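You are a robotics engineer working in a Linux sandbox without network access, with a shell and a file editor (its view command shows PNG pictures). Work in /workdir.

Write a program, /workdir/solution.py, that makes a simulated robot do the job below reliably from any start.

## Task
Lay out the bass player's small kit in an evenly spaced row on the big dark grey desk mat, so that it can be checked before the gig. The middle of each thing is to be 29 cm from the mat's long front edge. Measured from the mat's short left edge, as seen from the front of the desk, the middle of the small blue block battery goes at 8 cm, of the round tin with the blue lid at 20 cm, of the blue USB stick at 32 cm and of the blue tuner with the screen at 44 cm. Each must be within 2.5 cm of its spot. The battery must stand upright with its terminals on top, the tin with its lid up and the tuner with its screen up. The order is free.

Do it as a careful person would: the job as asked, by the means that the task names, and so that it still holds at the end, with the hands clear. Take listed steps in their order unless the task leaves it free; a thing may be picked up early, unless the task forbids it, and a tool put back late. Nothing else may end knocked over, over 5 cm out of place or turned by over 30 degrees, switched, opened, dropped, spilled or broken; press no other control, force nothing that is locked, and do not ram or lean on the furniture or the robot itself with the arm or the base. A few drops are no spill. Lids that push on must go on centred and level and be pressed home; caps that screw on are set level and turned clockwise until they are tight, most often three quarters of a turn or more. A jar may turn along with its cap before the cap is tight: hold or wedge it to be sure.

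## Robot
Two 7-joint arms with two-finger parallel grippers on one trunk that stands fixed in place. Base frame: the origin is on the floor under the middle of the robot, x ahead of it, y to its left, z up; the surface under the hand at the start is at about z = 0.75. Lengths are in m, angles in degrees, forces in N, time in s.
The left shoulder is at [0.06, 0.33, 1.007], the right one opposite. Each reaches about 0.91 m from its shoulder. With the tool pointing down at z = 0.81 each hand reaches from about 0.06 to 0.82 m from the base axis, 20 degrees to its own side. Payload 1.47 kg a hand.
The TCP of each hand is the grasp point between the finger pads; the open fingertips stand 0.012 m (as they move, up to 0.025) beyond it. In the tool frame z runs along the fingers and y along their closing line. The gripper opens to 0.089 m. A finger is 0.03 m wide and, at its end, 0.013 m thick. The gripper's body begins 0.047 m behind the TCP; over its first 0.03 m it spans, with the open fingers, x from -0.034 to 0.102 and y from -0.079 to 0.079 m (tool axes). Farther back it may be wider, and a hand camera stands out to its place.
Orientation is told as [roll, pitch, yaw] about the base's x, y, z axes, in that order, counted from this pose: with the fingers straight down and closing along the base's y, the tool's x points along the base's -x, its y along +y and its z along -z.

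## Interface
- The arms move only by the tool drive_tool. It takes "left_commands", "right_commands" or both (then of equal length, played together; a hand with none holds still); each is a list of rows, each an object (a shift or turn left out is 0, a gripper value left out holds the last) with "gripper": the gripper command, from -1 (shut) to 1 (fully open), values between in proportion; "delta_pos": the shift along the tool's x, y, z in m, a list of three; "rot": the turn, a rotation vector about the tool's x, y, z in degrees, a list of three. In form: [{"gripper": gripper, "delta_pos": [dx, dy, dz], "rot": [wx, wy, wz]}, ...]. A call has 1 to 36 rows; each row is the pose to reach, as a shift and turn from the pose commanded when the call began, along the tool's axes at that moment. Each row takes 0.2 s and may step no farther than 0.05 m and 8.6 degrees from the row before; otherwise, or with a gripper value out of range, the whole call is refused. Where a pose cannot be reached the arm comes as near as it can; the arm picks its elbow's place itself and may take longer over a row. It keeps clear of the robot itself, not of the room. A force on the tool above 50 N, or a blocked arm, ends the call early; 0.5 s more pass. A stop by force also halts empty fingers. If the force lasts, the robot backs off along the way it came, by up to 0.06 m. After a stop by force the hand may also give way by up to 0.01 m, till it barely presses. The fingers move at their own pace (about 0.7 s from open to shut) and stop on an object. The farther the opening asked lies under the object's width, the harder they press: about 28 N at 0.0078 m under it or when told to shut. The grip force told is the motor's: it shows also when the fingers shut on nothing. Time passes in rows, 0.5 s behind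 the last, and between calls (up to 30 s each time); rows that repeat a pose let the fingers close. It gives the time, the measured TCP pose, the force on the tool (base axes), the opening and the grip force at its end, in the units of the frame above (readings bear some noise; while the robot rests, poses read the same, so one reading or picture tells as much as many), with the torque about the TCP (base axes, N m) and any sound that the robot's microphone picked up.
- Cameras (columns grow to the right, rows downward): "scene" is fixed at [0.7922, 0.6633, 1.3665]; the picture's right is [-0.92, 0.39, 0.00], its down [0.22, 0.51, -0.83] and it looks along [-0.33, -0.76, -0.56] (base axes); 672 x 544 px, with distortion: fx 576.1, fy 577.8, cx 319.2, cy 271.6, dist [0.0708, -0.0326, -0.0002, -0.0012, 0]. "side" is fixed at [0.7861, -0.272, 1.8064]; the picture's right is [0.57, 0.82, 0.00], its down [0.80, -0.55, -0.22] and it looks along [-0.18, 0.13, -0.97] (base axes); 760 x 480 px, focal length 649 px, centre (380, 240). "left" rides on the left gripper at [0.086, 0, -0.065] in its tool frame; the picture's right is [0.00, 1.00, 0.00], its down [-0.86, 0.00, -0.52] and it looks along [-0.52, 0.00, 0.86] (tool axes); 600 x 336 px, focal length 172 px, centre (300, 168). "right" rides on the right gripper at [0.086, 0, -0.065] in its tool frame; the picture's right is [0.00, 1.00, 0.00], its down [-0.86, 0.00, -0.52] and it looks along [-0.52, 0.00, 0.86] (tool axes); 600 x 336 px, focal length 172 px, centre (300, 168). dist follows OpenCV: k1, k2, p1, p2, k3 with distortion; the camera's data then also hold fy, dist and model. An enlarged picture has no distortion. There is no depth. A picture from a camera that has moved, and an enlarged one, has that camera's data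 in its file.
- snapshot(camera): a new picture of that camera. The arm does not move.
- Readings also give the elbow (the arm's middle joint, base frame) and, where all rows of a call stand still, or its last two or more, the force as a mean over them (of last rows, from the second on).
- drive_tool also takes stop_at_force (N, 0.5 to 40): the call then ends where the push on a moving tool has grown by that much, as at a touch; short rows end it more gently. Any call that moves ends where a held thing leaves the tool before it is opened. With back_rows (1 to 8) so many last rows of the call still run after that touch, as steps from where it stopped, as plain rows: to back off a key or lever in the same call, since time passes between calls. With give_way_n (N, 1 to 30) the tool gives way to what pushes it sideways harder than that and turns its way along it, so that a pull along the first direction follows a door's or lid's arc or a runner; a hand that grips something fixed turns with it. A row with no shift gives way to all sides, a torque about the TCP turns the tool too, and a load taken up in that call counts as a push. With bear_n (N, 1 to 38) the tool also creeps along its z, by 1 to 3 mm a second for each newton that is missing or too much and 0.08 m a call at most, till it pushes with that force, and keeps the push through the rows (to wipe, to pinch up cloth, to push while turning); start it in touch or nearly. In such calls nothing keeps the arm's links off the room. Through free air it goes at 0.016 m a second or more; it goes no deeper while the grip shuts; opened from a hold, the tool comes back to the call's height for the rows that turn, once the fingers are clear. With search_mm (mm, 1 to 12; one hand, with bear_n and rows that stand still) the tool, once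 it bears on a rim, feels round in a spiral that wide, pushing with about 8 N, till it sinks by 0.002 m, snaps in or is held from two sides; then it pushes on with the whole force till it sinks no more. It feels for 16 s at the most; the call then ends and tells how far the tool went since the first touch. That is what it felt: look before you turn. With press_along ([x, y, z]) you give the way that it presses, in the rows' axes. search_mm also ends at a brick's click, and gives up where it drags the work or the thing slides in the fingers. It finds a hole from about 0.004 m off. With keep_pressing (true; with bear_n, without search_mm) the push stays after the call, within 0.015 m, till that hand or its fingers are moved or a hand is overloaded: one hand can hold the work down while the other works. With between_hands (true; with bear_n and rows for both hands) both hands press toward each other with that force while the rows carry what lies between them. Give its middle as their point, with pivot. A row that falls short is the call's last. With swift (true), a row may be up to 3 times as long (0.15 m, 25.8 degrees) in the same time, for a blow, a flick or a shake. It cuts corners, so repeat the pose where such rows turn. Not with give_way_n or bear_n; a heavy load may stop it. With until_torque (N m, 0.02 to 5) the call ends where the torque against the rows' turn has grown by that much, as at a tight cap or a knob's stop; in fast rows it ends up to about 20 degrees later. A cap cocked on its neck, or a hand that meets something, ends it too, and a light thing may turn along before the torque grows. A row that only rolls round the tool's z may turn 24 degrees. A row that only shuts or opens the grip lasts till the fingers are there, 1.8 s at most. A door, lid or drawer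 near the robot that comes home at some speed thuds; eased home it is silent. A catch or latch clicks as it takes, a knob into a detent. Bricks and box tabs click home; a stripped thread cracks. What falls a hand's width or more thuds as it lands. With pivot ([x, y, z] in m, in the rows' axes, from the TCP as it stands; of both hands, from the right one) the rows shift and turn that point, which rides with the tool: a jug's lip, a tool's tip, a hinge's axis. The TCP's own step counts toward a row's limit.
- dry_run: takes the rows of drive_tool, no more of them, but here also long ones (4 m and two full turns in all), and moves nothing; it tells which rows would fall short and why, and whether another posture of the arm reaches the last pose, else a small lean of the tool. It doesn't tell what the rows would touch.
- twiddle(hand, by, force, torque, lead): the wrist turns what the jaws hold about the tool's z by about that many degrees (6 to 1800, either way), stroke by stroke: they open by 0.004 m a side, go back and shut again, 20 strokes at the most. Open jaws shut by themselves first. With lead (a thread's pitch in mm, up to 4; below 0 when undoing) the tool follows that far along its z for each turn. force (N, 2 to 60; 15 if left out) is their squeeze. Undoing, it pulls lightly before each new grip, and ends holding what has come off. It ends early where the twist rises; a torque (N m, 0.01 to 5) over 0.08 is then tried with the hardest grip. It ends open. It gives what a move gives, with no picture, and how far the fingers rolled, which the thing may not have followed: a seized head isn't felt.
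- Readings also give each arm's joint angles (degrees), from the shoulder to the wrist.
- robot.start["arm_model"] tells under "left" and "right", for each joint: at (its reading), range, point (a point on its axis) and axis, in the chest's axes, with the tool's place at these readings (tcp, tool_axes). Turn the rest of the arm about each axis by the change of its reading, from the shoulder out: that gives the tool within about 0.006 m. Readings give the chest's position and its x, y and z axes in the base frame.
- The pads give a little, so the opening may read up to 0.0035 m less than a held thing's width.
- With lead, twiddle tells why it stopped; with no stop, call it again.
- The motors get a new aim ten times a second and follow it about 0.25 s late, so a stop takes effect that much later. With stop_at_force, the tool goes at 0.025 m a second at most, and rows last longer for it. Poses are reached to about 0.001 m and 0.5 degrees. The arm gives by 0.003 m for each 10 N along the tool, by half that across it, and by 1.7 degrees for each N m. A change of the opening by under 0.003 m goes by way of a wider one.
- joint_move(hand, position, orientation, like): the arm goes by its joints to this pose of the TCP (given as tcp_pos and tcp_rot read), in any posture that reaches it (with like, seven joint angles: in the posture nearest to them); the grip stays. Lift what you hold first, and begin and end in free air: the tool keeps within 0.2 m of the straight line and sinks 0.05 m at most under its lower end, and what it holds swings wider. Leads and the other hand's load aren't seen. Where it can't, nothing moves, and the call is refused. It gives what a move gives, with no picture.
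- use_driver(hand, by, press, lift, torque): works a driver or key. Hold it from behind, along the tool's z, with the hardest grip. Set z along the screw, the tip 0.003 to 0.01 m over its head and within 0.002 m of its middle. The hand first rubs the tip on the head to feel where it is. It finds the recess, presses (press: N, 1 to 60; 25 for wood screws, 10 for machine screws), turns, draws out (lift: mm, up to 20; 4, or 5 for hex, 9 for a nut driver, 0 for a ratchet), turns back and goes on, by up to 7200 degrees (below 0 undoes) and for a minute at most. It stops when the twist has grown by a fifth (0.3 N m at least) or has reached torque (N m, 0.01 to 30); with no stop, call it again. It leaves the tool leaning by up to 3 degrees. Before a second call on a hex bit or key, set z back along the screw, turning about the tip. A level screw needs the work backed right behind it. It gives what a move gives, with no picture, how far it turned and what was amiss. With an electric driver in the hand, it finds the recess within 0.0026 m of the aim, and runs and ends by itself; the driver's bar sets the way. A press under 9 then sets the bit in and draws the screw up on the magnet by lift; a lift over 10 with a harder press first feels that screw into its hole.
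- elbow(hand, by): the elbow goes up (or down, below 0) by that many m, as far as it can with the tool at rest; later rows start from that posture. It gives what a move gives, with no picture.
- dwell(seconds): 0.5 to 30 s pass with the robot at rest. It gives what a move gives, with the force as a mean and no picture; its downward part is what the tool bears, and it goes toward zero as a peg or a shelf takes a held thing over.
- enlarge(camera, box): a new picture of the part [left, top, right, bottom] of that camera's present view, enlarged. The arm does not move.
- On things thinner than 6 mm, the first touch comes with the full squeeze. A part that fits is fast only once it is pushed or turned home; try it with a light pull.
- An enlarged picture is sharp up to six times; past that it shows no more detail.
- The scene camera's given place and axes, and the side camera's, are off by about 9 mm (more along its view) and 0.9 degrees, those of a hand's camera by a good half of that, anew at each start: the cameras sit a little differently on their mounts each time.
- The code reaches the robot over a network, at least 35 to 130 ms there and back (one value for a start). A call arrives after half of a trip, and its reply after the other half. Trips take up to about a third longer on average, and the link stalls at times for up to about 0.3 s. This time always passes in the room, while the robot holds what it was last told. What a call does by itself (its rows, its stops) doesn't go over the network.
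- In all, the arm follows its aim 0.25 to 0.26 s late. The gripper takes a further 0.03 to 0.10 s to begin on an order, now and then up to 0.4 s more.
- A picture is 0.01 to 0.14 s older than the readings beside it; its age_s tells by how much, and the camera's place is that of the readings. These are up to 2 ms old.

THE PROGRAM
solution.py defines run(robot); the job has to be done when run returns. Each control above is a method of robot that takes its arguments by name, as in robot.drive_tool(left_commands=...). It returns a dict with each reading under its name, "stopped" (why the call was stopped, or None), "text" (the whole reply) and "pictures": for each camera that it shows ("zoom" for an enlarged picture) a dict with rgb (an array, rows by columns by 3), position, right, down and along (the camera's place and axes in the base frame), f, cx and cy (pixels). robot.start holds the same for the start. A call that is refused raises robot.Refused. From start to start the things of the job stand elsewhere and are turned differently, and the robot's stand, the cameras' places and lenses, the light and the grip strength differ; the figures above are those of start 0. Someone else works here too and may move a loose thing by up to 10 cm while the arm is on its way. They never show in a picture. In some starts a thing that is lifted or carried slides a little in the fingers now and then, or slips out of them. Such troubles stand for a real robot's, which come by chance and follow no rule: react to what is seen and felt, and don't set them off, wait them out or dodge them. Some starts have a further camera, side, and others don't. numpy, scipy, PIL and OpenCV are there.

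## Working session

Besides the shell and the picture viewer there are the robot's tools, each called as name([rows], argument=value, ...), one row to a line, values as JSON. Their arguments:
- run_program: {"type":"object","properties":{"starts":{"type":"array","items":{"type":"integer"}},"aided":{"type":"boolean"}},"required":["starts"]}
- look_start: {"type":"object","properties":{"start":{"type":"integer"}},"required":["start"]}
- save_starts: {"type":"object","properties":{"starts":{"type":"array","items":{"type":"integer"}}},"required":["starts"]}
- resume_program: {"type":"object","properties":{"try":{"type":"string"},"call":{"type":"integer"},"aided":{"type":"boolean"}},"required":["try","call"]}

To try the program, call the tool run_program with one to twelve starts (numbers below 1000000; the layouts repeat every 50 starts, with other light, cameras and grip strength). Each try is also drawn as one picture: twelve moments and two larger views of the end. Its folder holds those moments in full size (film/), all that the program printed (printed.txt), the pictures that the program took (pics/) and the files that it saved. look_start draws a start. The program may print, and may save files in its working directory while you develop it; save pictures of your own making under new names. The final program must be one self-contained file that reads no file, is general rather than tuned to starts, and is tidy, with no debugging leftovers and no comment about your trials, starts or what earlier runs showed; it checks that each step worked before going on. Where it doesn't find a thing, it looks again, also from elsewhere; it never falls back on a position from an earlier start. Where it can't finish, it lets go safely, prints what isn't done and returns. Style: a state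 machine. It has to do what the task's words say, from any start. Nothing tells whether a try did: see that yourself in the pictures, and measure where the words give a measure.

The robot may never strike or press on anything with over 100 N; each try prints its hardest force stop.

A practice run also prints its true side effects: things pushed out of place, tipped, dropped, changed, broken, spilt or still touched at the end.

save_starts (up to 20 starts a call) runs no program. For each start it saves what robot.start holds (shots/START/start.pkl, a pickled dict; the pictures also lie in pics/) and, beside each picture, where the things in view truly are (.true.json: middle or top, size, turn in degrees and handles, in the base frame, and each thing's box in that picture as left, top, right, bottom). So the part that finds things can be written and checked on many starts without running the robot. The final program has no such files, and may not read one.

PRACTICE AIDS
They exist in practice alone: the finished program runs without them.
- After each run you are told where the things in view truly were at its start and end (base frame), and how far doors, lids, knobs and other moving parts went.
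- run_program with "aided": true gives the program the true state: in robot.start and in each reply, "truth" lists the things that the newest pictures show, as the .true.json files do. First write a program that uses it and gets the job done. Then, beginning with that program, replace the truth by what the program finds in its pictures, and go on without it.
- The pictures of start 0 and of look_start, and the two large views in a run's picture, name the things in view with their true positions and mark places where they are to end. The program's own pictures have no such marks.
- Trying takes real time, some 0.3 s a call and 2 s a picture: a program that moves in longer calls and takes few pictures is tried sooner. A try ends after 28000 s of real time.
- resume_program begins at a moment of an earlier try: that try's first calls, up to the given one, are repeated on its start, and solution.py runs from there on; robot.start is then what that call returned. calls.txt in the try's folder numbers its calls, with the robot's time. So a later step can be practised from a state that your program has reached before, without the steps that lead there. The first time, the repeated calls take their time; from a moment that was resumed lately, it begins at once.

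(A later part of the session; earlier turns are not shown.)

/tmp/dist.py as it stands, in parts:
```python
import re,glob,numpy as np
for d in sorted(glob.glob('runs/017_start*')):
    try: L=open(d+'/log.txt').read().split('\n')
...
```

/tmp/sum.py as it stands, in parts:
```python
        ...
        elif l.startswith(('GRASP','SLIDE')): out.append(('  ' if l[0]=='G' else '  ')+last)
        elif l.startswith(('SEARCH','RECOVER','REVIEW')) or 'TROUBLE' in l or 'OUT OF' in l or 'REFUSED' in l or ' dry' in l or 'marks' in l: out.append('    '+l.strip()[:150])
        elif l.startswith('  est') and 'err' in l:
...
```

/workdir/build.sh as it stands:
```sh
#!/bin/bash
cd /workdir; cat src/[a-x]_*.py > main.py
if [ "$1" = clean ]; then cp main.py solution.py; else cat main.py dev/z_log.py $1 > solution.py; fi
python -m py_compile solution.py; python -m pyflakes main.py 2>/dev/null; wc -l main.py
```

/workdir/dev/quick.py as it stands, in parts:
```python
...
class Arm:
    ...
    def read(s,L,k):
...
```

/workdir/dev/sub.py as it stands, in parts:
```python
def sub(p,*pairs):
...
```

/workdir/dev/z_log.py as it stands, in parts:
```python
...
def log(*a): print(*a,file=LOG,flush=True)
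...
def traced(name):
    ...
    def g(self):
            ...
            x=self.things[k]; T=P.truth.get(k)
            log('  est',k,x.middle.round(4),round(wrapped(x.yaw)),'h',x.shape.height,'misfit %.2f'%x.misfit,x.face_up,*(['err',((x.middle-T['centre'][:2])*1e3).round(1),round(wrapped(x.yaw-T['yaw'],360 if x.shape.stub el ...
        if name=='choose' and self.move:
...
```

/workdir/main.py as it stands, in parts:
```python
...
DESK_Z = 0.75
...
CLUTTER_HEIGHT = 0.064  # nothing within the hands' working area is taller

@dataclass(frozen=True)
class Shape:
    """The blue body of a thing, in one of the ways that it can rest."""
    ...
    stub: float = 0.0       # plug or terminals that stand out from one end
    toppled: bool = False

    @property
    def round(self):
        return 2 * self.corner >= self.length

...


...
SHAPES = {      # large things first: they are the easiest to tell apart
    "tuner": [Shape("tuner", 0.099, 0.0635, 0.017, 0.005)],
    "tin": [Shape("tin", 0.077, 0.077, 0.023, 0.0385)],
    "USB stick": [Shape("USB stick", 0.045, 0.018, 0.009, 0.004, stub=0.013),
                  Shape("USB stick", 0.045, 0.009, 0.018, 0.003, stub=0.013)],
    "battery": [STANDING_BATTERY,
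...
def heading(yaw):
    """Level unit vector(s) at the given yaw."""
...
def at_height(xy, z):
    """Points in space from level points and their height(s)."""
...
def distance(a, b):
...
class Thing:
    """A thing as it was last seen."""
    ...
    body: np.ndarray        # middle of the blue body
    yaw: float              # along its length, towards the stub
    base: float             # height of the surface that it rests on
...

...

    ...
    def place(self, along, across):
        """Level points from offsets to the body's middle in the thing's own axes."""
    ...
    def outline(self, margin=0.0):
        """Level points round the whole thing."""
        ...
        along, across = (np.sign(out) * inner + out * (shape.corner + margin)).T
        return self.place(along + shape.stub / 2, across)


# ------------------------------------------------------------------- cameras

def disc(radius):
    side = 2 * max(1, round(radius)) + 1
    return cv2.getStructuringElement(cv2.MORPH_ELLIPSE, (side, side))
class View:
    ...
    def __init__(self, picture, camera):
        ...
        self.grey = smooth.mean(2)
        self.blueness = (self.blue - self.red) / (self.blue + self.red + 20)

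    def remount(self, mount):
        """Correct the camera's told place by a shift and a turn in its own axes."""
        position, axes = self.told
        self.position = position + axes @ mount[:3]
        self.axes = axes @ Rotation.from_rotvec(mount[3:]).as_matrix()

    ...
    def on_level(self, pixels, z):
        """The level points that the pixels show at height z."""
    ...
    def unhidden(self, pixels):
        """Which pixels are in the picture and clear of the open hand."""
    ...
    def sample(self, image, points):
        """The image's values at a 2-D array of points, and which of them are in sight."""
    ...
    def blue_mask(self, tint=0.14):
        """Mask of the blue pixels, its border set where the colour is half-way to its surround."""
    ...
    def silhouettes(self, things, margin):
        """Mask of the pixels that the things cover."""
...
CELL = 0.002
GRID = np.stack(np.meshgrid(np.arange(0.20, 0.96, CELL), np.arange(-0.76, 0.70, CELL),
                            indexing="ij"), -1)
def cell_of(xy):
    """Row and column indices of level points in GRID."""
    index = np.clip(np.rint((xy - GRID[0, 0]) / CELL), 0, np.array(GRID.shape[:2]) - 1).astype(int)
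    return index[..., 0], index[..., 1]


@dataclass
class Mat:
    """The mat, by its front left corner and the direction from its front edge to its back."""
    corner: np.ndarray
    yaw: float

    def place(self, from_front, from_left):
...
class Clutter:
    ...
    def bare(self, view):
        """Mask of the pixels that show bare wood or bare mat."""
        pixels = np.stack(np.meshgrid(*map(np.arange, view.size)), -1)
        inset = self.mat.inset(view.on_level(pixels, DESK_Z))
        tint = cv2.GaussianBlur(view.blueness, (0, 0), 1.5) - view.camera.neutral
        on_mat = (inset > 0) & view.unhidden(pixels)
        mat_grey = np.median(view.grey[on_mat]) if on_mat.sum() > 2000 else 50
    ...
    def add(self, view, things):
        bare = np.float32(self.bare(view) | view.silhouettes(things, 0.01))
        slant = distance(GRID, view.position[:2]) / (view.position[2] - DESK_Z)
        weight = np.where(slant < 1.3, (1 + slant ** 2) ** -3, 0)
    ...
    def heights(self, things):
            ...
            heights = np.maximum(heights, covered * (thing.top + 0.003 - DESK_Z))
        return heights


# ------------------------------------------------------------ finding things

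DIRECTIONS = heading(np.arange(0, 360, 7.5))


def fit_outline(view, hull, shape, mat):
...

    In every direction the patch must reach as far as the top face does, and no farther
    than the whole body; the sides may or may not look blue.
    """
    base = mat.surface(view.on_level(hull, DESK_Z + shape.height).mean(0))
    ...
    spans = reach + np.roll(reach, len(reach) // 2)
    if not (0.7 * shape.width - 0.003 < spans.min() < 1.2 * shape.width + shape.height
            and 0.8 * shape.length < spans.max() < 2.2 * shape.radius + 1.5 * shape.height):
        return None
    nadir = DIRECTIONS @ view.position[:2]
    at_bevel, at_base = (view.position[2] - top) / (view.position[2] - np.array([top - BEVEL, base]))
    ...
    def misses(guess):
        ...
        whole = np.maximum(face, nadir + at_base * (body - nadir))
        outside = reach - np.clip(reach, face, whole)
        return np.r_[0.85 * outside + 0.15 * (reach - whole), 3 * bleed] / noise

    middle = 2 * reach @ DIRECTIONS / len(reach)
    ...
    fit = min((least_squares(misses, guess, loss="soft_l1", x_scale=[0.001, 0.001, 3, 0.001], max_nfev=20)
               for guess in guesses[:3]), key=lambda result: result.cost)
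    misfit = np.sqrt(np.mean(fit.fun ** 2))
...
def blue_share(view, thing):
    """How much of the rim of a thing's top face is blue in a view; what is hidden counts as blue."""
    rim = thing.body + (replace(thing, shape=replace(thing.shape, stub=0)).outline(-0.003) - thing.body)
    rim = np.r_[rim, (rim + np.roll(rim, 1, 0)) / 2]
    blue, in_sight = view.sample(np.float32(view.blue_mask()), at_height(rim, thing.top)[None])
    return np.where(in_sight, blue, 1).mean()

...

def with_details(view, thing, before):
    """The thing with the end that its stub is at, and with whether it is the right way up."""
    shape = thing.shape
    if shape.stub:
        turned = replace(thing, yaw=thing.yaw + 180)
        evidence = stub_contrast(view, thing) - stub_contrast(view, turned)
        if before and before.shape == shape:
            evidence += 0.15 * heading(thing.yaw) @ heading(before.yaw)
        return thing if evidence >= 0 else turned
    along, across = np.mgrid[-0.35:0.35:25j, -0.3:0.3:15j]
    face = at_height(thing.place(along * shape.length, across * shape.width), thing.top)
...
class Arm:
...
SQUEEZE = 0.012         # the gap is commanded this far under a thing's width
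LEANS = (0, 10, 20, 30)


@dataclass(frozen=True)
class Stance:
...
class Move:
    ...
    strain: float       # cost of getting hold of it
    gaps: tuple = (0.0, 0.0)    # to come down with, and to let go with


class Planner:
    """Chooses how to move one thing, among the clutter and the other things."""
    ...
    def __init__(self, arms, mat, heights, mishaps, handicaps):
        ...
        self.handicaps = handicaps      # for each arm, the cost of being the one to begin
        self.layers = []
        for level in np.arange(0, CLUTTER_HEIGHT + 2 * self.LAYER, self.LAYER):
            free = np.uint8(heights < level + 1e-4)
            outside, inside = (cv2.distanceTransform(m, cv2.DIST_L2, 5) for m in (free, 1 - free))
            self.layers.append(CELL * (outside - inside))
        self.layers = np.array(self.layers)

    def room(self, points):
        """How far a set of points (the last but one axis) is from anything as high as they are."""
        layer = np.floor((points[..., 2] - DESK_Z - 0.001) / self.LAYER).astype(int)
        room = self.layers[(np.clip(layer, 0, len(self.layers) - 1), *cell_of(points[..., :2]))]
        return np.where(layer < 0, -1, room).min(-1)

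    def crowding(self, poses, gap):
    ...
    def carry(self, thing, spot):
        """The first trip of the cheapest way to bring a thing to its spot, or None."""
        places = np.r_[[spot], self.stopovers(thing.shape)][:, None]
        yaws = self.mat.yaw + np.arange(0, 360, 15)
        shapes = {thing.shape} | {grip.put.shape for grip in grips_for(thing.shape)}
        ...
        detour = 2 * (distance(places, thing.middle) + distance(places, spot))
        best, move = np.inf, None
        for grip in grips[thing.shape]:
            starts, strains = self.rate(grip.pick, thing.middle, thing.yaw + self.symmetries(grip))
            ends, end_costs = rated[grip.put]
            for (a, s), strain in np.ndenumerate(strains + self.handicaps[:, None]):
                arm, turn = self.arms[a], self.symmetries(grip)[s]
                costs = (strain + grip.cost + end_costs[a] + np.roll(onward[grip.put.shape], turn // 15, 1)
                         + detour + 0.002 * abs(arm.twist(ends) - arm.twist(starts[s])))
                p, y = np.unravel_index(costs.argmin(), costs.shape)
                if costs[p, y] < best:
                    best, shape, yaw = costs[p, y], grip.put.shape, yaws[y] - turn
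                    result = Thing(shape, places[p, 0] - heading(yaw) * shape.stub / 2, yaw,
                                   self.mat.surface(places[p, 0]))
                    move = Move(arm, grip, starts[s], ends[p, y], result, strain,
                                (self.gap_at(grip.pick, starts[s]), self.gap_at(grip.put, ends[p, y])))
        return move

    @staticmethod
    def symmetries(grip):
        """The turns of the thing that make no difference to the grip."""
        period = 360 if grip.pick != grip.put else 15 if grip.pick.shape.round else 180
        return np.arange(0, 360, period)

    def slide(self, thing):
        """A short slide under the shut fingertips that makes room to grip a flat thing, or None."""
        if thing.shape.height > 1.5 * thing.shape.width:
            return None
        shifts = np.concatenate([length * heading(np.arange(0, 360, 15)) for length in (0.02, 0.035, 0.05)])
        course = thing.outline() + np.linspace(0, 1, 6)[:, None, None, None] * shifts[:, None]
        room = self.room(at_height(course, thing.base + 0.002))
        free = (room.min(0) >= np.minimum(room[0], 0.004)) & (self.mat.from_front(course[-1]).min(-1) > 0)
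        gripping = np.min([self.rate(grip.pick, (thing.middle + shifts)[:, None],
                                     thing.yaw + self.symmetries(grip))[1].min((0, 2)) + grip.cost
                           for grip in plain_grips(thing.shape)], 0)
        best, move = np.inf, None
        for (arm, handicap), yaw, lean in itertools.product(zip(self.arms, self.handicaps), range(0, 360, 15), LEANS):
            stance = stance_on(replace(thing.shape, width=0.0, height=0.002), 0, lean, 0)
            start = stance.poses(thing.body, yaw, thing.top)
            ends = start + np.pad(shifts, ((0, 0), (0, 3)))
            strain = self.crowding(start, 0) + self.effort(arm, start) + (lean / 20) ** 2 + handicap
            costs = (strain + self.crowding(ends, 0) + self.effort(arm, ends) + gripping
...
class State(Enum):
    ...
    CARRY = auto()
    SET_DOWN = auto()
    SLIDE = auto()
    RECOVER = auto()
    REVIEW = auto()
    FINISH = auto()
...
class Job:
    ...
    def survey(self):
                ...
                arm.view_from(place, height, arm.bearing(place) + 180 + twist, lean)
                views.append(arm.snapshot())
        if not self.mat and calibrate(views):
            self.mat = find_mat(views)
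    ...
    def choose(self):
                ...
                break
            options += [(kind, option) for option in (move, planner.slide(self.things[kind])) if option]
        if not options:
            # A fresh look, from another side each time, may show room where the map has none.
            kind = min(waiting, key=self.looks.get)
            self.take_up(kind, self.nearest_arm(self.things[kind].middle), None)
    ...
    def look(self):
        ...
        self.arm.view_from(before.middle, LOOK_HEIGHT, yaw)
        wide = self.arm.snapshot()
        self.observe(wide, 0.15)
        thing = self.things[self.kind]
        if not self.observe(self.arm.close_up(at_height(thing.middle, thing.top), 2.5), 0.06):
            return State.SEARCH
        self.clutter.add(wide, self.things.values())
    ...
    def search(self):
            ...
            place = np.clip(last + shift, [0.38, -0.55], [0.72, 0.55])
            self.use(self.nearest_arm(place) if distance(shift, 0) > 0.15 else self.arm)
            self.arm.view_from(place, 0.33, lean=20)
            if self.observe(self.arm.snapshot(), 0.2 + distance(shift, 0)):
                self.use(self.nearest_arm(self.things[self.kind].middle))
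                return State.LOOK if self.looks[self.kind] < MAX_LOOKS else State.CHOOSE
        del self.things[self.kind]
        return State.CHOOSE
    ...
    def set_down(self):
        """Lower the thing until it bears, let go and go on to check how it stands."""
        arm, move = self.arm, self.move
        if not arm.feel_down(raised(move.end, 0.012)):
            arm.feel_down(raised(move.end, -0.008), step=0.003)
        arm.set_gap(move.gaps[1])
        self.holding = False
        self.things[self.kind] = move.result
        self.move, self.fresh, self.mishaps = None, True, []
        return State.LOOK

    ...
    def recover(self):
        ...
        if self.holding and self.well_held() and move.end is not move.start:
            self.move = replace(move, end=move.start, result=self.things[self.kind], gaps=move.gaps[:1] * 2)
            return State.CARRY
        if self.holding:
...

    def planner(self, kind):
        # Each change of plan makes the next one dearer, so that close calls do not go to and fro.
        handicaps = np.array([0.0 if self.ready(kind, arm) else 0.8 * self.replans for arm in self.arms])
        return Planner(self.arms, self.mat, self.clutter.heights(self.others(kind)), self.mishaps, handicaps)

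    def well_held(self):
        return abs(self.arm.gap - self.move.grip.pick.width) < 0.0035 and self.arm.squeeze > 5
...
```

```bash
cd /workdir && cat dev/sub.py; grep -n '^def \|^class ' src/b_see.py src/c_detail.py | cut -c1-70 | tr '\n' ';'; cat > /tmp/e1.py <<'E'
exec(open('/workdir/dev/sub.py').read())
import glob
def any_sub(*pairs):
    for old,new in zip(pairs[::2],pairs[1::2]):
        fs=[f for f in glob.glob('/workdir/src/*.py') if old in open(f).read()]
        assert len(fs)==1 and open(fs[0]).read().count(old)==1,(fs,old)
        t=open(fs[0]).read(); open(fs[0],'w').write(t.replace(old,new))
E
cp /tmp/e1.py dev/anysub.py; cat > /tmp/e2.py <<'E'
exec(open('/workdir/dev/anysub.py').read())
any_sub(
'''    toppled: bool = False

''','''    toppled: bool = False
    button: tuple = None    # along and across its top, from the middle

''',
'''Shape("tuner", 0.099, 0.0635, 0.017, 0.005)]''','''Shape("tuner", 0.099, 0.0635, 0.017, 0.005, button=(0.034, -0.014))]''',
'''        return self.place(along + shape.stub / 2, across)
''','''        return self.place(along + shape.stub / 2, across)

    def rim(self, margin=0.0):
        """Level points all along the edge of the blue body."""
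        corners = replace(self, shape=replace(self.shape, stub=0)).outline(margin)
        return np.linspace(corners, np.roll(corners, 1, 0), 4, endpoint=False).reshape(-1, 2)
''',
'''        self.blueness = (self.blue - self.red) / (self.blue + self.red + 20)
''','''        self.blueness = (self.blue - self.red) / (self.blue + self.red + 20)
        self.cover = np.full_like(self.grey, -1)    # how far each pixel lies inside the edge of tall clutter

    @property
    def pixels(self):
        return np.stack(np.meshgrid(*map(np.arange, self.size)), -1)
''',
'''        pixels = np.stack(np.meshgrid(*map(np.arange, view.size)), -1)
        inset = self.mat.inset(view.on_level(pixels, DESK_Z))
''','''        inset = self.mat.inset(view.on_level(view.pixels, DESK_Z))
''',
'''on_mat = (inset > 0) & view.unhidden(pixels)''','''on_mat = (inset > 0) & view.unhidden(view.pixels)''',
'''        bare = np.float32(self.bare(view) | view.silhouettes(things, 0.01))
''','''        bare = np.float32(self.bare(view) | (view.silhouettes(things, 0.01) & (view.cover < 0)))
''',
'''        return heights

''','''        return heights

    def mark(self, view):
        """Note in a view where tall clutter may hide what lies under it."""
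        cover = -distances_from(self.heights([]) >= CLUTTER_HEIGHT)
        view.cover = cover[cell_of(view.on_level(view.pixels, DESK_Z + self.LEVELS[-1]))]

''',
'''    return index[..., 0], index[..., 1]
''','''    return index[..., 0], index[..., 1]


def distances_from(cells):
    """Map of the distance from the marked cells of GRID; negative among them."""
    outside, inside = (cv2.distanceTransform(np.uint8(mask), cv2.DIST_L2, 5) for mask in (~cells, cells))
    return CELL * (outside - inside)
''',
'''        self.layers = []
        for level in np.arange(0, CLUTTER_HEIGHT + 2 * self.LAYER, self.LAYER):
            free = np.uint8(heights < level + 1e-4)
            outside, inside = (cv2.distanceTransform(m, cv2.DIST_L2, 5) for m in (free, 1 - free))
            self.layers.append(CELL * (outside - inside))
        self.layers = np.array(self.layers)
''','''        self.layers = np.array([distances_from(heights > level + 1e-4)
                                for level in np.arange(0, CLUTTER_HEIGHT + 2 * self.LAYER, self.LAYER)])
        self.from_tall = distances_from(heights >= CLUTTER_HEIGHT)
''',
'''DIRECTIONS = heading(np.arange(0, 360, 7.5))
''','''DIRECTIONS = heading(np.arange(0, 360, 7.5))
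COVER_MARGIN = 0.005    # by which the mapped edge of tall clutter may be off
''',
'''    In every direction the patch must reach as far as the top face does, and no farther
    than the whole body; the sides may or may not look blue.
''','''    In every direction the patch must reach as far as the top face does, unless tall clutter
    hides that, and no farther than the whole body; the sides may or may not look blue.
''',
'''    if not (0.7 * shape.width - 0.003 < spans.min() < 1.2 * shape.width + shape.height
            and 0.8 * shape.length < spans.max() < 2.2 * shape.radius + 1.5 * shape.height):
        return None
''','''    cover = view.cover[hull[:, 1], hull[:, 0]]
    cut_off = cover.max() > -COVER_MARGIN and cover.min() < COVER_MARGIN
    least = 0.4 if cut_off else 1.0
    if not (least * 0.7 * shape.width - 0.003 < spans.min() < 1.2 * shape.width + shape.height
            and least * 0.8 * shape.length < spans.max() < 2.2 * shape.radius + 1.5 * shape.height):
        return None
''',
'''        outside = reach - np.clip(reach, face, whole)
        return np.r_[0.85 * outside + 0.15 * (reach - whole), 3 * bleed] / noise
''','''        extent = reach
        if cut_off:
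            edge = Thing(shape, guess[:2], yaw, base).rim(bleed)
            hidden = np.maximum(view.sample(view.cover, at_height(edge, top)[None])[0].T + COVER_MARGIN, 0)
            in_sight = (edge @ DIRECTIONS.T - 10 * hidden).max(0)
            extent = reach + 0.98 * np.maximum(face - np.maximum(reach, in_sight), 0)
        outside = extent - np.clip(extent, face, whole)
        return np.r_[0.85 * outside + 0.15 * (extent - whole), 3 * bleed] / noise
''',
'''               for guess in guesses[:3]), key''','''               for guess in (guesses if cut_off else guesses[:3])), key''',
'''    rim = thing.body + (replace(thing, shape=replace(thing.shape, stub=0)).outline(-0.003) - thing.body)
    rim = np.r_[rim, (rim + np.roll(rim, 1, 0)) / 2]
    blue, in_sight = view.sample(np.float32(view.blue_mask()), at_height(rim, thing.top)[None])
''','''    blue_or_covered = np.float32(view.blue_mask() | (view.cover > 0))
    blue, in_sight = view.sample(blue_or_covered, at_height(thing.rim(-0.003), thing.top)[None])
''',
# planner
'''    def room(self, points):
        """How far a set of points (the last but one axis) is from anything as high as they are."""
        layer = np.floor((points[..., 2] - DESK_Z - 0.001) / self.LAYER).astype(int)
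        room = self.layers[(np.clip(layer, 0, len(self.layers) - 1), *cell_of(points[..., :2]))]
        return np.where(layer < 0, -1, room).min(-1)
''','''    def room(self, points, beneath=False):
        """How far a set of points (the last but one axis) is from anything as high as they are.

        With beneath, they may pass under the tall clutter.
        """
        layer = np.floor((points[..., 2] - DESK_Z - 0.001) / self.LAYER).astype(int)
        cells = cell_of(points[..., :2])
        room = self.layers[(np.clip(layer, 0, len(self.layers) - 1), *cells)]
        if beneath:
            room = np.where(self.from_tall[cells] < 0.015, 1, room)
        return np.where(layer < 0, -1, room).min(-1)

    def covered(self, thing, shifts=np.zeros(2)):
        """Whether a thing, after the given shift(s), lies under tall clutter and so cannot be lifted."""
        points = np.r_[thing.outline(), thing.rim()] + shifts[..., None, :]
        return self.from_tall[cell_of(points)].min(-1) < -0.003
''',
'''        places = np.r_[[spot], self.stopovers(thing.shape)][:, None]
''','''        if self.covered(thing):
            return None
        places = np.r_[[spot], self.stopovers(thing.shape)][:, None]
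''',
'''        shifts = np.concatenate([length * heading(np.arange(0, 360, 15)) for length in (0.02, 0.035, 0.05)])
        course = thing.outline() + np.linspace(0, 1, 6)[:, None, None, None] * shifts[:, None]
        room = self.room(at_height(course, thing.base + 0.002))
        free = (room.min(0) >= np.minimum(room[0], 0.004)) & (self.mat.from_front(course[-1]).min(-1) > 0)
''','''        shifts = np.concatenate([length * heading(np.arange(0, 360, 15)) for length in (0.02, 0.035, 0.05, 0.07)])
        free = self.can_shift(thing, shifts)
''',
'''        best, move = np.inf, None
        for (arm, handicap), yaw, lean in itertools.product(zip(self.arms, self.handicaps), range(0, 360, 15), LEANS):
            stance = stance_on(replace(thing.shape, width=0.0, height=0.002), 0, lean, 0)
            start = stance.poses(thing.body, yaw, thing.top)
            ends = start + np.pad(shifts, ((0, 0), (0, 3)))
            strain = self.crowding(start, 0) + self.effort(arm, start) + (lean / 20) ** 2 + handicap
            costs = (strain + self.crowding(ends, 0) + self.effort(arm, ends) + gripping
                     + np.where(free, 15 * distance(shifts, 0), np.inf))
            i = costs.argmin()
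            if costs[i] < best:
                best = costs[i]
                move = Move(arm, None, start, ends[i], replace(thing, body=thing.body + shifts[i]), 2.5 + best)
        return move
''','''        best, move = np.inf, None
        for lean in LEANS:
            stance = stance_on(replace(thing.shape, width=0.0, height=0.002), 0, lean, 0)
            places, risks = pressing_places(thing, lean)
            for (arm, handicap), yaw in itertools.product(zip(self.arms, self.handicaps), range(0, 360, 15)):
                starts = stance.poses(places, yaw, thing.top)
                strains = self.crowding(starts, 0) + self.effort(arm, starts) + risks + handicap
                start = starts[strains.argmin()]
                ends = start + np.pad(shifts, ((0, 0), (0, 3)))
                costs = (strains.min() + self.crowding(ends, 0) + self.effort(arm, ends) + gripping
                         + np.where(free, 15 * distance(shifts, 0), np.inf))
                i = costs.argmin()
                if costs[i] < best:
                    best = costs[i]
                    move = Move(arm, None, start, ends[i], replace(thing, body=thing.body + shifts[i]), 2.5 + best)
        return move

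    def can_shift(self, thing, shifts):
        """For each shift, whether the thing can go that way along the desk and ends in the open."""
        course = thing.outline() + np.linspace(0, 1, 6)[:, None, None, None] * shifts[:, None]
        room = self.room(at_height(course, thing.base + 0.002), beneath=self.covered(thing))
        return ((room.min(0) >= np.minimum(room[0], 0.004)) & ~self.covered(thing, shifts)
                & (self.mat.from_front(course[-1]).min(-1) > 0))

    def poke(self, tuner, thing):
        """A trip on which the flat tuner reaches under the clutter and pushes a thing out, or None."""
        yaws = np.arange(0, 360, 15)
        ways = heading(yaws + 180)
        behind = ((thing.body - thing.rim()) @ ways.T).max(0)
        best, move = np.inf, None
        for lean, push in itertools.product(LEANS, np.arange(0.02, 0.071, 0.005)):
            stance = stance_on(tuner.shape, 0, lean, 0.003)
            stance = replace(stance, ahead=stance.ahead + POKE_HANDLE)      # the button's end is the handle
            start, strains = self.rate(stance, tuner.middle, tuner.yaw)
            far = thing.body + (push - behind[:, None] - tuner.shape.length / 2) * ways
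            near = far - POKE_STROKE * ways
            base = np.maximum(self.mat.surface(near), thing.base)
            outlines = np.array([Thing(tuner.shape, *place).rim() for place in zip(near, yaws, base)])
            course = at_height(outlines + np.linspace(0, POKE_STROKE, 4)[:, None, None, None] * ways[:, None],
                               base[:, None] + 0.002)
            free = ((self.room(course[0]) > 0.004) & (self.room(course, beneath=True).min(0) > 0.004)
                    & (self.mat.surface(near) == thing.base) & self.can_shift(thing, push * ways))
            ends, end_costs = self.rate(stance, near, yaws)
            open_by = self.from_tall[cell_of(thing.rim() + push * ways[:, None])].min(-1)
            costs = ((strains + self.handicaps)[:, None] + end_costs + self.rate(stance, far, yaws)[1]
                     + np.where(free, 200 * np.maximum(0.015 - open_by, 0), np.inf))
            a, i = np.unravel_index(costs.argmin(), costs.shape)
            if costs[a, i] < best:
                best = costs[a, i]
                move = Move(self.arms[a], Grip(stance, stance, 0), start, ends[i],
                            Thing(tuner.shape, near[i], yaws[i], thing.base), 10 + best,
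                            (self.gap_at(stance, start), self.gap_at(stance, ends[i])),
                            POKE_STROKE * ways[i], replace(thing, body=thing.body + push * ways[i]))
        return move
''',
'''LEANS = (0, 10, 20, 30)
''','''LEANS = (0, 10, 20, 30)
POKE_HANDLE = 0.028     # how far from its middle the tuner is held to poke with
POKE_STROKE = 0.065
''',
'''@dataclass
class Move:''','''def pressing_places(thing, lean):
    """Where the shut fingertips can bear on a thing, and at what cost; only upright ones may overhang it."""
    if lean:
        return thing.body[None], np.array([(lean / 20) ** 2])
    inner, outer = thing.rim(-0.005), thing.rim(0.005)
    places, costs = np.r_[[thing.body], inner, outer], np.repeat([0, 1.0, 2.0], [1, len(inner), len(outer)])
    if thing.shape.button:      # in case its ends have been mistaken, keep off both
        buttons = thing.place(*np.outer(thing.shape.button, [1, -1]))
        costs[distance(places[:, None], buttons).min(1) < 0.028] = np.inf
    return places, costs


@dataclass
class Move:''',
'''    gaps: tuple = (0.0, 0.0)    # to come down with, and to let go with
''','''    gaps: tuple = (0.0, 0.0)    # to come down with, and to let go with
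    stroke: np.ndarray = None   # of a poke, made before letting go
    poked: Thing = None         # how the thing poked at is expected to rest afterwards
''',
# details
'''def with_details(view, thing, before):
    """The thing with the end that its stub is at, and with whether it is the right way up."""
    shape = thing.shape
    if shape.stub:
        turned = replace(thing, yaw=thing.yaw + 180)
        evidence = stub_contrast(view, thing) - stub_contrast(view, turned)
        if before and before.shape == shape:
            evidence += 0.15 * heading(thing.yaw) @ heading(before.yaw)
        return thing if evidence >= 0 else turned
''','''def button_light(view, thing):
    """How light the place of a thing's white button is."""
    along, across = np.mgrid[-0.003:0.003:5j, -0.003:0.003:5j] + np.reshape(thing.shape.button, (2, 1, 1))
    return np.log(view.sample(view.red, at_height(thing.place(along, across), thing.top + 0.003))[0].mean() + 10)


def with_details(view, thing, before):
    """The thing with the end that its stub or button is at, and with whether it is the right way up."""
    shape = thing.shape
    if shape.stub or shape.button:
        mark, turned = stub_contrast if shape.stub else button_light, replace(thing, yaw=thing.yaw + 180)
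        evidence = mark(view, thing) - mark(view, turned)
        if before and before.shape == shape:
            evidence += 0.15 * heading(thing.yaw) @ heading(before.yaw)
        thing = thing if evidence >= 0 else turned
    if shape.stub:
        return thing
''',
'''# along its length, towards the stub''','''# along its length, towards the stub or the button''',
# job
'''    SET_DOWN = auto()
''','''    SET_DOWN = auto()
    POKE = auto()
    RELEASE = auto()
''',
'''                views.append(arm.snapshot())
''','''                views.append(self.marked(arm.snapshot()))
''',
'''            options += [(kind, option) for option in (move, planner.slide(self.things[kind])) if option]
''','''            options += [(kind, option) for option in (move, planner.slide(self.things[kind])) if option]
            if planner.covered(self.things[kind]) and (poke := self.poke_for(kind)):
                options.append(("tuner", poke))
''',
'''        wide = self.arm.snapshot()
''','''        wide = self.marked(self.arm.snapshot())
''',
'''        if not self.observe(self.arm.close_up(at_height(thing.middle, thing.top), 2.5), 0.06):
''','''        if not self.observe(self.marked(self.arm.close_up(at_height(thing.middle, thing.top), 2.5)), 0.06):
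''',
'''            self.arm.view_from(place, 0.33, lean=20)
            if self.observe(self.arm.snapshot(), 0.2 + distance(shift, 0)):
                self.use(self.nearest_arm(self.things[self.kind].middle))
                return State.LOOK if self.looks[self.kind] < MAX_LOOKS else State.CHOOSE
''','''            self.arm.view_from(place, 0.24 if far_out else 0.33, lean=20)
            if self.observe(self.marked(self.arm.snapshot()), 0.2 + distance(shift, 0)):
                thing = self.things[self.kind]
                if self.looks[self.kind] >= MAX_LOOKS or self.planner(self.kind).covered(thing):
                    return State.CHOOSE
                self.use(self.nearest_arm(thing.middle))
                return State.LOOK
''',
'''            self.use(self.nearest_arm(place) if distance(shift, 0) > 0.15 else self.arm)
''','''            far_out = distance(shift, 0) > 0.15
            self.use(self.nearest_arm(place) if far_out else self.arm)
''',
'''        """Lower the thing until it bears, let go and go on to check how it stands."""
''','''        """Lower the thing until it bears."""
''',
'''        arm.set_gap(move.gaps[1])
        self.holding = False
        self.things[self.kind] = move.result
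''','''        return State.POKE if move.poked else State.RELEASE

    def poke(self):
        """Push the tuner's free end under the clutter, gently, and draw it back."""
        arm, move = self.arm, self.move
        near = raised(arm.pose, 0.001)
        arm.follow([near])
        if arm.follow([near + np.pad(move.stroke, (0, 3))], 0.005, stop_at_force=2 * TOUCH_FORCE):
            self.mishaps.append((arm, move.end))
        else:
            self.things[move.poked.shape.kind] = move.poked
        arm.follow([near], 0.01)
        return State.RELEASE

    def release(self):
        """Let go, and go on to check how the thing stands."""
        self.arm.set_gap(self.move.gaps[1])
        self.holding = False
        self.things[self.kind] = self.move.result
''',
'''        self.move, self.fresh, self.mishaps = None, True, []
''','''        self.mishaps = self.mishaps if self.move.poked else []
        self.move, self.fresh = None, True
''',
'''            self.move = replace(move, end=move.start, result=self.things[self.kind], gaps=move.gaps[:1] * 2)
''','''            self.move = Move(arm, move.grip, move.start, move.start, self.things[self.kind], 0, move.gaps[:1] * 2)
''',
'''    def well_held(self):''','''    def poke_for(self, kind):
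        """A way to push a thing out from under the clutter with the tuner, or None."""
        if kind == "tuner" or "tuner" not in self.things or self.looks["tuner"] >= MAX_LOOKS:
            return None
        return self.planner("tuner", kind).poke(self.things["tuner"], self.things[kind])

    def marked(self, view):
        if self.clutter:
            self.clutter.mark(view)
        return view

    def well_held(self):''',
'''    def planner(self, kind):
''','''    def planner(self, kind, ignored=None):
''',
'''        return Planner(self.arms, self.mat, self.clutter.heights(self.others(kind)), self.mishaps, handicaps)
''','''        heights = self.clutter.heights(thing for thing in self.others(kind) if thing.shape.kind != ignored)
        return Planner(self.arms, self.mat, heights, self.mishaps, handicaps)
''',
)
E
python /tmp/e2.py && ./build.sh && awk 'length>120' main.py
```

```text
def sub(p,*pairs):
    p='/workdir/src/'+p; s=open(p).read()
    for a,b in zip(pairs[::2],pairs[1::2]):
        assert s.count(a)==1,(p,a,s.count(a)); s=s.replace(a,b)
    open(p,'w').write(s)
src/b_see.py:3:def disc(radius):;src/b_see.py:8:class View:;src/b_see.py:81:class Camera:;src/b_see.py:89:def landmarks(view):;src/b_see.py:102:def calibrate(views):;src/b_see.py:148:def cell_of(xy):;src/b_see.py:155:class Mat:;src/b_see.py:192:def mat_edges(views):;src/b_see.py:206:def find_mat(views):;src/b_see.py:244:def learn_neutral(views, mat):;src/b_see.py:252:class Clutter:;src/b_see.py:306:def fit_outline(view, hull, shape, mat):;src/b_see.py:344:def patches(mask):;src/b_see.py:350:def cores(patch, radius, size):;src/b_see.py:360:def candidates(view, kind, others, mat, near, within);src/b_see.py:384:def find_in_survey(views, mat, known):;src/c_detail.py:1:def blue_share(view, thing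):;src/c_detail.py:9:def in_place(view, thing, others, mat, tolerance):;src/c_detail.py:20:def stub_contrast(view, thing):;src/c_detail.py:36:def terminal_marks(view, battery):;src/c_detail.py:51:def with_details(view, thing, before):;1518 main.py
```

```bash
cd /workdir && cat > /tmp/e3.py <<'E'
exec(open('/workdir/dev/anysub.py').read())
any_sub('''        for lean, push in itertools.product(LEANS, np.arange(0.02, 0.071, 0.005)):
            stance = stance_on(tuner.shape, 0, lean, 0.003)
            stance = replace(stance, ahead=stance.ahead + POKE_HANDLE)      # the button's end is the handle
''','''        for turn, lean, push in itertools.product((0, 180), LEANS, np.arange(0.02, 0.071, 0.005)):
            stance = stance_on(tuner.shape, turn, lean, 0.003)
            stance = replace(stance, ahead=stance.ahead + POKE_HANDLE * heading(turn)[0])
''',
'''# how far from its middle the tuner is held to poke with''','''# to poke with, the tuner is held this far towards its button''')
E
python /tmp/e3.py; sed -i 's/360 if x.shape.stub else 180/360 if x.shape.stub or x.shape.button else 180/; s/\x27\x27 if m.grip else \x27SLIDE\x27/\x27POKE\x27 if m.poked else \x27\x27 if m.grip else \x27SLIDE\x27/' dev/z_log.py; sed -i "s/'RECOVER','REVIEW'/'RECOVER','REVIEW','POKE'/" /tmp/sum.py; ./build.sh
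```

```text
1518 main.py
```

run_program(starts=[33], aided=true)

```text
start 33: the program ran to its end; ended at 309 s after 171 calls; force stops 0; side effects: none; picture: runs/018_start33/film.png
truly, at the start (base frame, m): block battery middle [0.73, 0.2, 0.774], turned -90.0 degrees; desk mat top [0.71, -0.25, 0.755], turned -90.0 degrees; pick tin middle [0.7, 0.32, 0.76], turned -90.0 degrees; usb stick middle [0.73, 0.1, 0.754], turned -90.0 degrees; chromatic tuner middle [0.56, 0.3, 0.758], turned -90.0 degrees; e string middle [0.536, -0.392, 0.81], slid to -0.0 (shut 0.0, open 0.002); a string middle [0.551, -0.391, 0.81], slid to -0.0 (shut 0.0, open 0.002); d string middle [0.565, -0.39, 0.81], slid to 0.0 (shut 0.0, open 0.002); g string middle [0.579, -0.389, 0.81], slid to 0.0 (shut 0.0, open 0.002); e tuning key middle [0.508, 0.099, 0.773], turned to -0.0 degrees (shut 0.0, open 540.0); ribbed desk mat middle [0.672, -0.372, 0.752], turned -91.0 degrees; a tuning key middle [0.519, 0.151, 0.773], turned to -0.0 degrees (shut 0.0, open 540.0); g tuning key middle [0.619, 0.107, 0.773], turned to 0.0 degrees (shut 0.0, open 540.0)
truly, at the end (base frame, m): block battery middle [0.723, -0.05, 0.779], turned -121.0 degrees; desk mat top [0.71, -0.25, 0.755], turned -90.0 degrees; pick tin middle [0.721, -0.17, 0.765], turned -128.0 degrees; usb stick middle [0.721, -0.289, 0.759], turned 179.0 degrees; chromatic tuner middle [0.717, -0.409, 0.763], turned 179.0 degrees; bass guitar middle [0.558, -0.349, 0.783], turned -91.0 degrees; guitar pick middle [0.467, -0.746, 0.798], turned -160.0 degrees; neck pickup knob middle [0.658, -0.722, 0.805], turned to 300.0 degrees (shut 0.0, open 300.0); guitar pick middle [0.665, -0.762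, 0.798], turned 90.0 degrees; e string middle [0.536, -0.392, 0.81], slid to -0.0 (shut 0.0, open 0.002); a string middle [0.551, -0.391, 0.81], slid to -0.0 (shut 0.0, open 0.002); d string middle [0.565, -0.39, 0.81], slid to 0.0 (shut 0.0, open 0.002); g string middle [0.579, -0.389, 0.81], slid to 0.0 (shut 0.0, open 0.002); bridge pickup knob middle [0.678, -0.798, 0.805], turned to 300.0 degrees (shut 0.0, open 300.0); tone knob middle [0.653, -0.825, 0.805], turned to 300.0 degrees (shut 0.0, open 300.0); pick middle [0.701, 0.685, 0.751], turned 112.0 degrees
truly, parts that move: e string slides from 0 (shut) to 2 (open) mm: -0 at the start, -0 to -0 on the way, -0 at the end; a string slides from 0 (shut) to 2 (open) mm: -0 at the start, -0 to -0 on the way, -0 at the end; d string slides from 0 (shut) to 2 (open) mm: 0 at the start, 0 to 0 on the way, 0 at the end; g string slides from 0 (shut) to 2 (open) mm: 0 at the start, 0 to 0 on the way, 0 at the end; e tuning key turns from 0 (shut) to 540 (open) degrees: -0 at the start, -0 to -0 on the way, -0 at the end; a tuning key turns from 0 (shut) to 540 (open) degrees: -0 at the start, -0 to -0 on the way, -0 at the end; g tuning key turns from 0 (shut) to 540 (open) degrees: 0 at the start, 0 to 0 on the way, 0 at the end; neck pickup knob turns from 0 (shut) to 300 (open) degrees: 300 at the start, 300 to 300 on the way, 300 at the end
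The tuner is 43.8 cm from the mat's left edge and 28.6 cm from its front edge.
The USB stick is 31.7 cm from the mat's left edge and 28.8 cm from its front edge.
The tin is 19.8 cm from the mat's left edge and 28.6 cm from its front edge.
The battery is 7.8 cm from the mat's left edge and 28.3 cm from its front edge.
```

```bash
cd /workdir && python /tmp/sum.py runs/018_start33 | cut -c1-150; sed -i 's/017_start/018_start/' /tmp/dist.py; python /tmp/dist.py; grep 'est tuner' runs/018_start33/log.txt; grep 'est USB' runs/018_start33/log.txt
```

```text
== runs/018_start33
  mat Mat(corner=array([0.44066844, 0.0334665 ]), yaw=np.float64(-1.2135153
  tuner l (0.560,0.298) y270 l10 -> (0.679,-0.064) y163 l10 s0.1 
  tuner r (0.681,-0.065) y163 l0 -> (0.718,-0.410) y178 l0 s0.0 
  tin l (0.699,0.319) y181 l10 -> (0.679,-0.040) y148 l10 s0.0 
  tin r (0.680,-0.041) y198 l10 -> (0.719,-0.170) y193 l10 s0.0 
      est tin [ 0.7222 -0.1702] 0 h 0.023 misfit 0.29 True err [  42.2 -130.2] -58 tilt 0
  battery l (0.728,0.200) y180 l20 -> (0.720,-0.049) y148 l20 s0.0 
  USB stick l (0.730,0.101) y90 l10 -> (0.656,-0.015) y88 l10 s2.9 
  USB stick r (0.657,-0.017) y269 l0 -> (0.719,-0.290) y178 l0 s0.1 
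    REVIEW USB stick right
  looks 14 reach 7 grasp 7 median err 0.8 min j6 25
018_start33 
  est tuner [0.5603 0.299 ] -91 h 0.017 misfit 0.48 True err [ 0.3 -1. ] -1 tilt 0
  est tuner [0.5602 0.2997] -90 h 0.017 misfit 0.13 True err [ 0.2 -0.3] 0 tilt 0
  est tuner [ 0.6803 -0.065 ] 164 h 0.017 misfit 0.23 True err [ 0.3 -1. ] 0 tilt 0
  est tuner [ 0.6806 -0.0651] 164 h 0.017 misfit 0.22 True err [ 0.6 -1.1] 0 tilt 0
  est tuner [ 0.7173 -0.4101] 179 h 0.017 misfit 0.18 True err [ 0.3 -1.1] 0 tilt 0
  est USB stick [0.7302 0.0975] -90 h 0.009 misfit 0.56 True err [ 0.2 -2.5] 0 tilt 0
  est USB stick [0.7297 0.0992] -90 h 0.009 misfit 0.19 True err [-0.3 -0.8] 0 tilt 0
  est USB stick [ 0.6558 -0.0166] -91 h 0.009 misfit 0.14 True err [-0.2 -0.6] 0 tilt 0
  est USB stick [ 0.6568 -0.0167] -91 h 0.009 misfit 0.20 True err [ 0.8 -0.7] 0 tilt 0
  est USB stick [ 0.7216 -0.2899] 179 h 0.009 misfit 0.13 True err [ 0.6 -0.9] 0 tilt 0
```

```bash
cd /workdir && cat > dev/inject.py <<'E'
# dev: go on as if the stick had last been seen at its stopover
_survey=Job.survey
def survey(self):
    r=_survey(self)
    if self.surveys==1:
        log('  survey found',list(self.things))
        self.things['USB stick']=Thing(SHAPES['USB stick'][0],np.array([.657,-.015]),-90,.755)
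    return r
Job.survey=survey
E
./build.sh dev/inject.py
```

```text
1518 main.py
```

resume_program(try="runs/016_start33", call=157, aided=true)

```text
start 33: the program ran to its end; ended at 1112 s after 359 calls; force stops 0; side effects: none; picture: runs/019_start33/film.png
truly, at the start (base frame, m): block battery middle [0.73, 0.2, 0.774], turned -90.0 degrees; desk mat top [0.71, -0.25, 0.755], turned -90.0 degrees; pick tin middle [0.7, 0.32, 0.76], turned -90.0 degrees; usb stick middle [0.73, 0.1, 0.754], turned -90.0 degrees; chromatic tuner middle [0.56, 0.3, 0.758], turned -90.0 degrees; e string middle [0.536, -0.392, 0.81], slid to -0.0 (shut 0.0, open 0.002); a string middle [0.551, -0.391, 0.81], slid to -0.0 (shut 0.0, open 0.002); d string middle [0.565, -0.39, 0.81], slid to 0.0 (shut 0.0, open 0.002); g string middle [0.579, -0.389, 0.81], slid to 0.0 (shut 0.0, open 0.002); e tuning key middle [0.508, 0.099, 0.773], turned to -0.0 degrees (shut 0.0, open 540.0); ribbed desk mat middle [0.672, -0.372, 0.752], turned -91.0 degrees; a tuning key middle [0.519, 0.151, 0.773], turned to -0.0 degrees (shut 0.0, open 540.0); g tuning key middle [0.619, 0.107, 0.773], turned to 0.0 degrees (shut 0.0, open 540.0)
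truly, at the end (base frame, m): block battery middle [0.722, -0.05, 0.779], turned -121.0 degrees; desk mat top [0.71, -0.25, 0.755], turned -90.0 degrees; pick tin middle [0.72, -0.168, 0.765], turned -137.0 degrees; usb stick middle [0.571, -0.038, 0.759], turned -94.0 degrees; chromatic tuner middle [0.684, -0.681, 0.804], turned 120.0 degrees; bass guitar middle [0.558, -0.349, 0.783], turned -91.0 degrees; tuner power button middle [0.679, -0.645, 0.816], slid to -0.0 (shut 0.0, open 0.002); guitar pick middle [0.467, -0.746, 0.798], turned -160.0 degrees; neck pickup knob middle [0.658, -0.722, 0.805], turned to 300.0 degrees (shut 0.0, open 300.0); guitar pick middle [0.665, -0.762, 0.798], turned 90.0 degrees; e string middle [0.536, -0.392, 0.81], slid to -0.0 (shut 0.0, open 0.002); a string middle [0.551, -0.391, 0.81], slid to 0.0 (shut 0.0, open 0.002); d string middle [0.565, -0.39, 0.81], slid to -0.0 (shut 0.0, open 0.002); g string middle [0.579, -0.389, 0.81], slid to -0.0 (shut 0.0, open 0.002); bridge pickup knob middle [0.678, -0.798, 0.805], turned to 300.0 degrees (shut 0.0, open 300.0); tone knob middle [0.653, -0.825, 0.805], turned to 300.0 degrees (shut 0.0, open 300.0)
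truly, parts that move: e string slides from 0 (shut) to 2 (open) mm: -0 at the start, -0 to -0 on the way, -0 at the end; a string slides from 0 (shut) to 2 (open) mm: -0 at the start, -0 to -0 on the way, 0 at the end; d string slides from 0 (shut) to 2 (open) mm: 0 at the start, 0 to 0 on the way, -0 at the end; g string slides from 0 (shut) to 2 (open) mm: 0 at the start, 0 to 0 on the way, -0 at the end; e tuning key turns from 0 (shut) to 540 (open) degrees: -0 at the start, -0 to -0 on the way, -0 at the end; a tuning key turns from 0 (shut) to 540 (open) degrees: -0 at the start, -0 to -0 on the way, -0 at the end; g tuning key turns from 0 (shut) to 540 (open) degrees: 0 at the start, 0 to 0 on the way, -0 at the end; neck pickup knob turns from 0 (shut) to 300 (open) degrees: 300 at the start, 300 to 300 on the way, 300 at the end
Not done: the tuner was not found.
Not done: the USB stick is not standing on its spot.
The tin is 19.7 cm from the mat's left edge and 28.5 cm from its front edge.
The battery is 7.9 cm from the mat's left edge and 28.3 cm from its front edge.
```

```bash
cd /workdir && grep -v '^   pic' runs/019_start33/log.txt | cut -c1-165 | awk '/survey found/{p=1} p' | grep -v 'drive. *[lr] .*gap 0.088' | head -90
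```

```text
  survey found ['tuner', 'tin', 'USB stick', 'battery']
CHOOSE None right
  plan USB stick right [  0.657  -0.022   0.782 -90.      0.   ] [  0.719  -0.289   0.782 178.81    0.   ] strain 0.2 [0.04 0.04]  cpu 0.6
LOOK USB stick right
  est USB stick [ 0.5772 -0.0261] 91 h 0.018 misfit 0.18 True err [ 6.2 11.9] -175 tilt 0
LOOK USB stick right
  est USB stick [ 0.5772 -0.0261] 91 h 0.018 misfit 0.18 True err [ 6.2 11.9] -175 tilt 0
SEARCH USB stick right
  est USB stick [ 0.5185 -0.2648] 171 h 0.009 misfit 0.36 True err [ -52.5 -226.8] -95 tilt 0
CHOOSE USB stick right
  plan USB stick right [  0.506  -0.267   0.789 180.      0.   ] [  0.471  -0.267   0.789 180.      0.   ] strain 6.2 [0. 0.] SLIDE cpu 2.1
LOOK USB stick right
  est USB stick [ 0.5185 -0.2648] 171 h 0.009 misfit 0.36 True err [ -52.5 -226.8] -95 tilt 0
SEARCH USB stick right
  est USB stick [ 0.3419 -0.5054] 73 h 0.009 misfit 0.64 True err [-229.1 -467.4] 167 tilt 0
LOOK USB stick right
  est USB stick [ 0.3419 -0.5054] 73 h 0.009 misfit 0.64 True err [-229.1 -467.4] 167 tilt 0
SEARCH USB stick right
  est USB stick [ 0.4456 -0.4575] -178 h 0.009 misfit 0.21 True err [-125.4 -419.5] -84 tilt 0
CHOOSE USB stick right
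LOOK USB stick right
  est USB stick [ 0.4456 -0.4575] -178 h 0.009 misfit 0.21 True err [-125.4 -419.5] -84 tilt 0
SEARCH USB stick right
  est USB stick [ 0.4381 -0.4426] -108 h 0.009 misfit 0.32 True err [-132.9 -404.6] -14 tilt 0
CHOOSE USB stick right
  plan USB stick right [  0.443  -0.419   0.789 180.      0.   ] [  0.486  -0.394   0.789 180.      0.   ] strain 29.1 [0. 0.] SLIDE cpu 3.3
LOOK USB stick right
  est USB stick [ 0.4381 -0.4426] -108 h 0.009 misfit 0.32 True err [-132.9 -404.6] -14 tilt 0
SEARCH USB stick right
  est USB stick [ 0.5365 -0.6019] -85 h 0.009 misfit 0.14 True err [ -34.5 -563.9] 9 tilt 0
CHOOSE USB stick right
LOOK USB stick right
  est USB stick [ 0.5979 -0.6427] 122 h 0.009 misfit 0.22 True err [  26.9 -604.7] -144 tilt 0
LOOK USB stick right
  est USB stick [ 0.6274 -0.7108] 162 h 0.009 misfit 0.93 True err [  56.4 -672.8] -104 tilt 0
SEARCH USB stick right
  est USB stick [ 0.5742 -0.6545] -158 h 0.018 misfit 0.16 True err [   3.2 -616.5] -64 tilt 0
CHOOSE USB stick right
LOOK USB stick right
  est USB stick [ 0.6786 -0.6549] 97 h 0.018 misfit 0.72 True err [ 107.6 -616.9] -169 tilt 0
LOOK USB stick right
  est USB stick [ 0.6705 -0.6665] 104 h 0.018 misfit 0.78 True err [  99.5 -628.5] -162 tilt 0
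SEARCH USB stick right
  est USB stick [ 0.7312 -0.7473] 74 h 0.018 misfit 0.26 True err [ 160.2 -709.3] 168 tilt 0
CHOOSE USB stick right
LOOK USB stick right
  est USB stick [ 0.7289 -0.764 ] -101 h 0.018 misfit 0.59 True err [ 157.9 -726. ] -7 tilt 0
SEARCH USB stick right
  est USB stick [ 0.6729 -0.7153] -82 h 0.018 misfit 0.17 True err [ 101.9 -677.3] 12 tilt 0
CHOOSE USB stick right
LOOK USB stick right
  est USB stick [ 0.7296 -0.7638] -105 h 0.018 misfit 0.71 True err [ 158.6 -725.8] -11 tilt 0
SEARCH USB stick right
  est USB stick [ 0.6563 -0.772 ] -74 h 0.009 misfit 0.14 True err [  85.3 -734. ] 20 tilt 0
CHOOSE USB stick right
LOOK USB stick right
  est USB stick [ 0.6563 -0.772 ] -74 h 0.009 misfit 0.14 True err [  85.3 -734. ] 20 tilt 0
SEARCH USB stick right
  est USB stick [ 0.7273 -0.7606] -104 h 0.018 misfit 0.26 True err [ 156.3 -722.6] -10 tilt 0
CHOOSE USB stick right
LOOK USB stick right
  est USB stick [ 0.787  -0.7316] -115 h 0.018 misfit 0.28 True err [ 216.  -693.6] -21 tilt 0
LOOK USB stick right
  est USB stick [ 0.7223 -0.7631] -106 h 0.009 misfit 0.25 True err [ 151.3 -725.1] -12 tilt 0
SEARCH USB stick right
  est USB stick [ 0.7262 -0.7637] -108 h 0.018 misfit 0.18 True err [ 155.2 -725.7] -14 tilt 0
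CHOOSE USB stick right
  plan tuner right [  0.69   -0.41    0.782 179.321  20.   ] [  0.665  -0.647   0.782 120.     20.   ] strain 25.1 [0.086 0.077] POKE cpu 1.8
LOOK tuner right
  est tuner [ 0.7202 -0.4096] 179 h 0.017 misfit 0.24 True err [ 0.2 -0.6] 0 tilt 0
CHOOSE tuner right
LOOK USB stick right
  est USB stick [ 0.5174 -0.7039] -108 h 0.009 misfit 0.28 True err [ -53.6 -665.9] -14 tilt 0
SEARCH USB stick right
  est USB stick [ 0.6435 -0.7215] -10 h 0.009 misfit 0.33 True err [  72.5 -683.5] 84 tilt 0
LOOK USB stick right
  est USB stick [ 0.6435 -0.7215] -10 h 0.009 misfit 0.33 True err [  72.5 -683.5] 84 tilt 0
SEARCH USB stick right
  est USB stick [ 0.7325 -0.7663] -98 h 0.009 misfit 0.47 True err [ 161.5 -728.3] -4 tilt 0
CHOOSE USB stick right
  plan tuner right [  0.69   -0.409   0.782 179.118  20.   ] [  0.7    -0.636   0.782 105.     20.   ] strain 16.7 [0.086 0.086] POKE cpu 2.1
LOOK tuner right
  est tuner [ 0.7201 -0.4098] 179 h 0.017 misfit 0.23 True err [ 0.1 -0.8] 0 tilt 0
CHOOSE tuner right
  plan tuner right [  0.69   -0.409   0.782 179.227  20.   ] [  0.668  -0.654   0.782 120.     20.   ] strain 22.6 [0.086 0.079] POKE cpu 1.8
REACH tuner right
    drive r 588.9 3 [0.689, -0.41, 0.8644] [  0  20 179] F [0.3, 0.0, 0.3] gap 0.086 0.0 [ -5  26  -3 107   8  28 -12]   
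    drive r 591.6 7 [0.69, -0.4097, 0.814] [  0  20 179] F [-0.2, -0.2, 0.2] gap 0.086 0.0 [ -5  32  -2 108   9  21 -14]   
GRASP tuner right
    drive r 593.8 5 [0.689, -0.4094, 0.7817] [  0  20 179] F [-0.6, 0.3, 0.1] gap 0.086 0.0 [ -6  35  -1 108   9  17 -14]   
```

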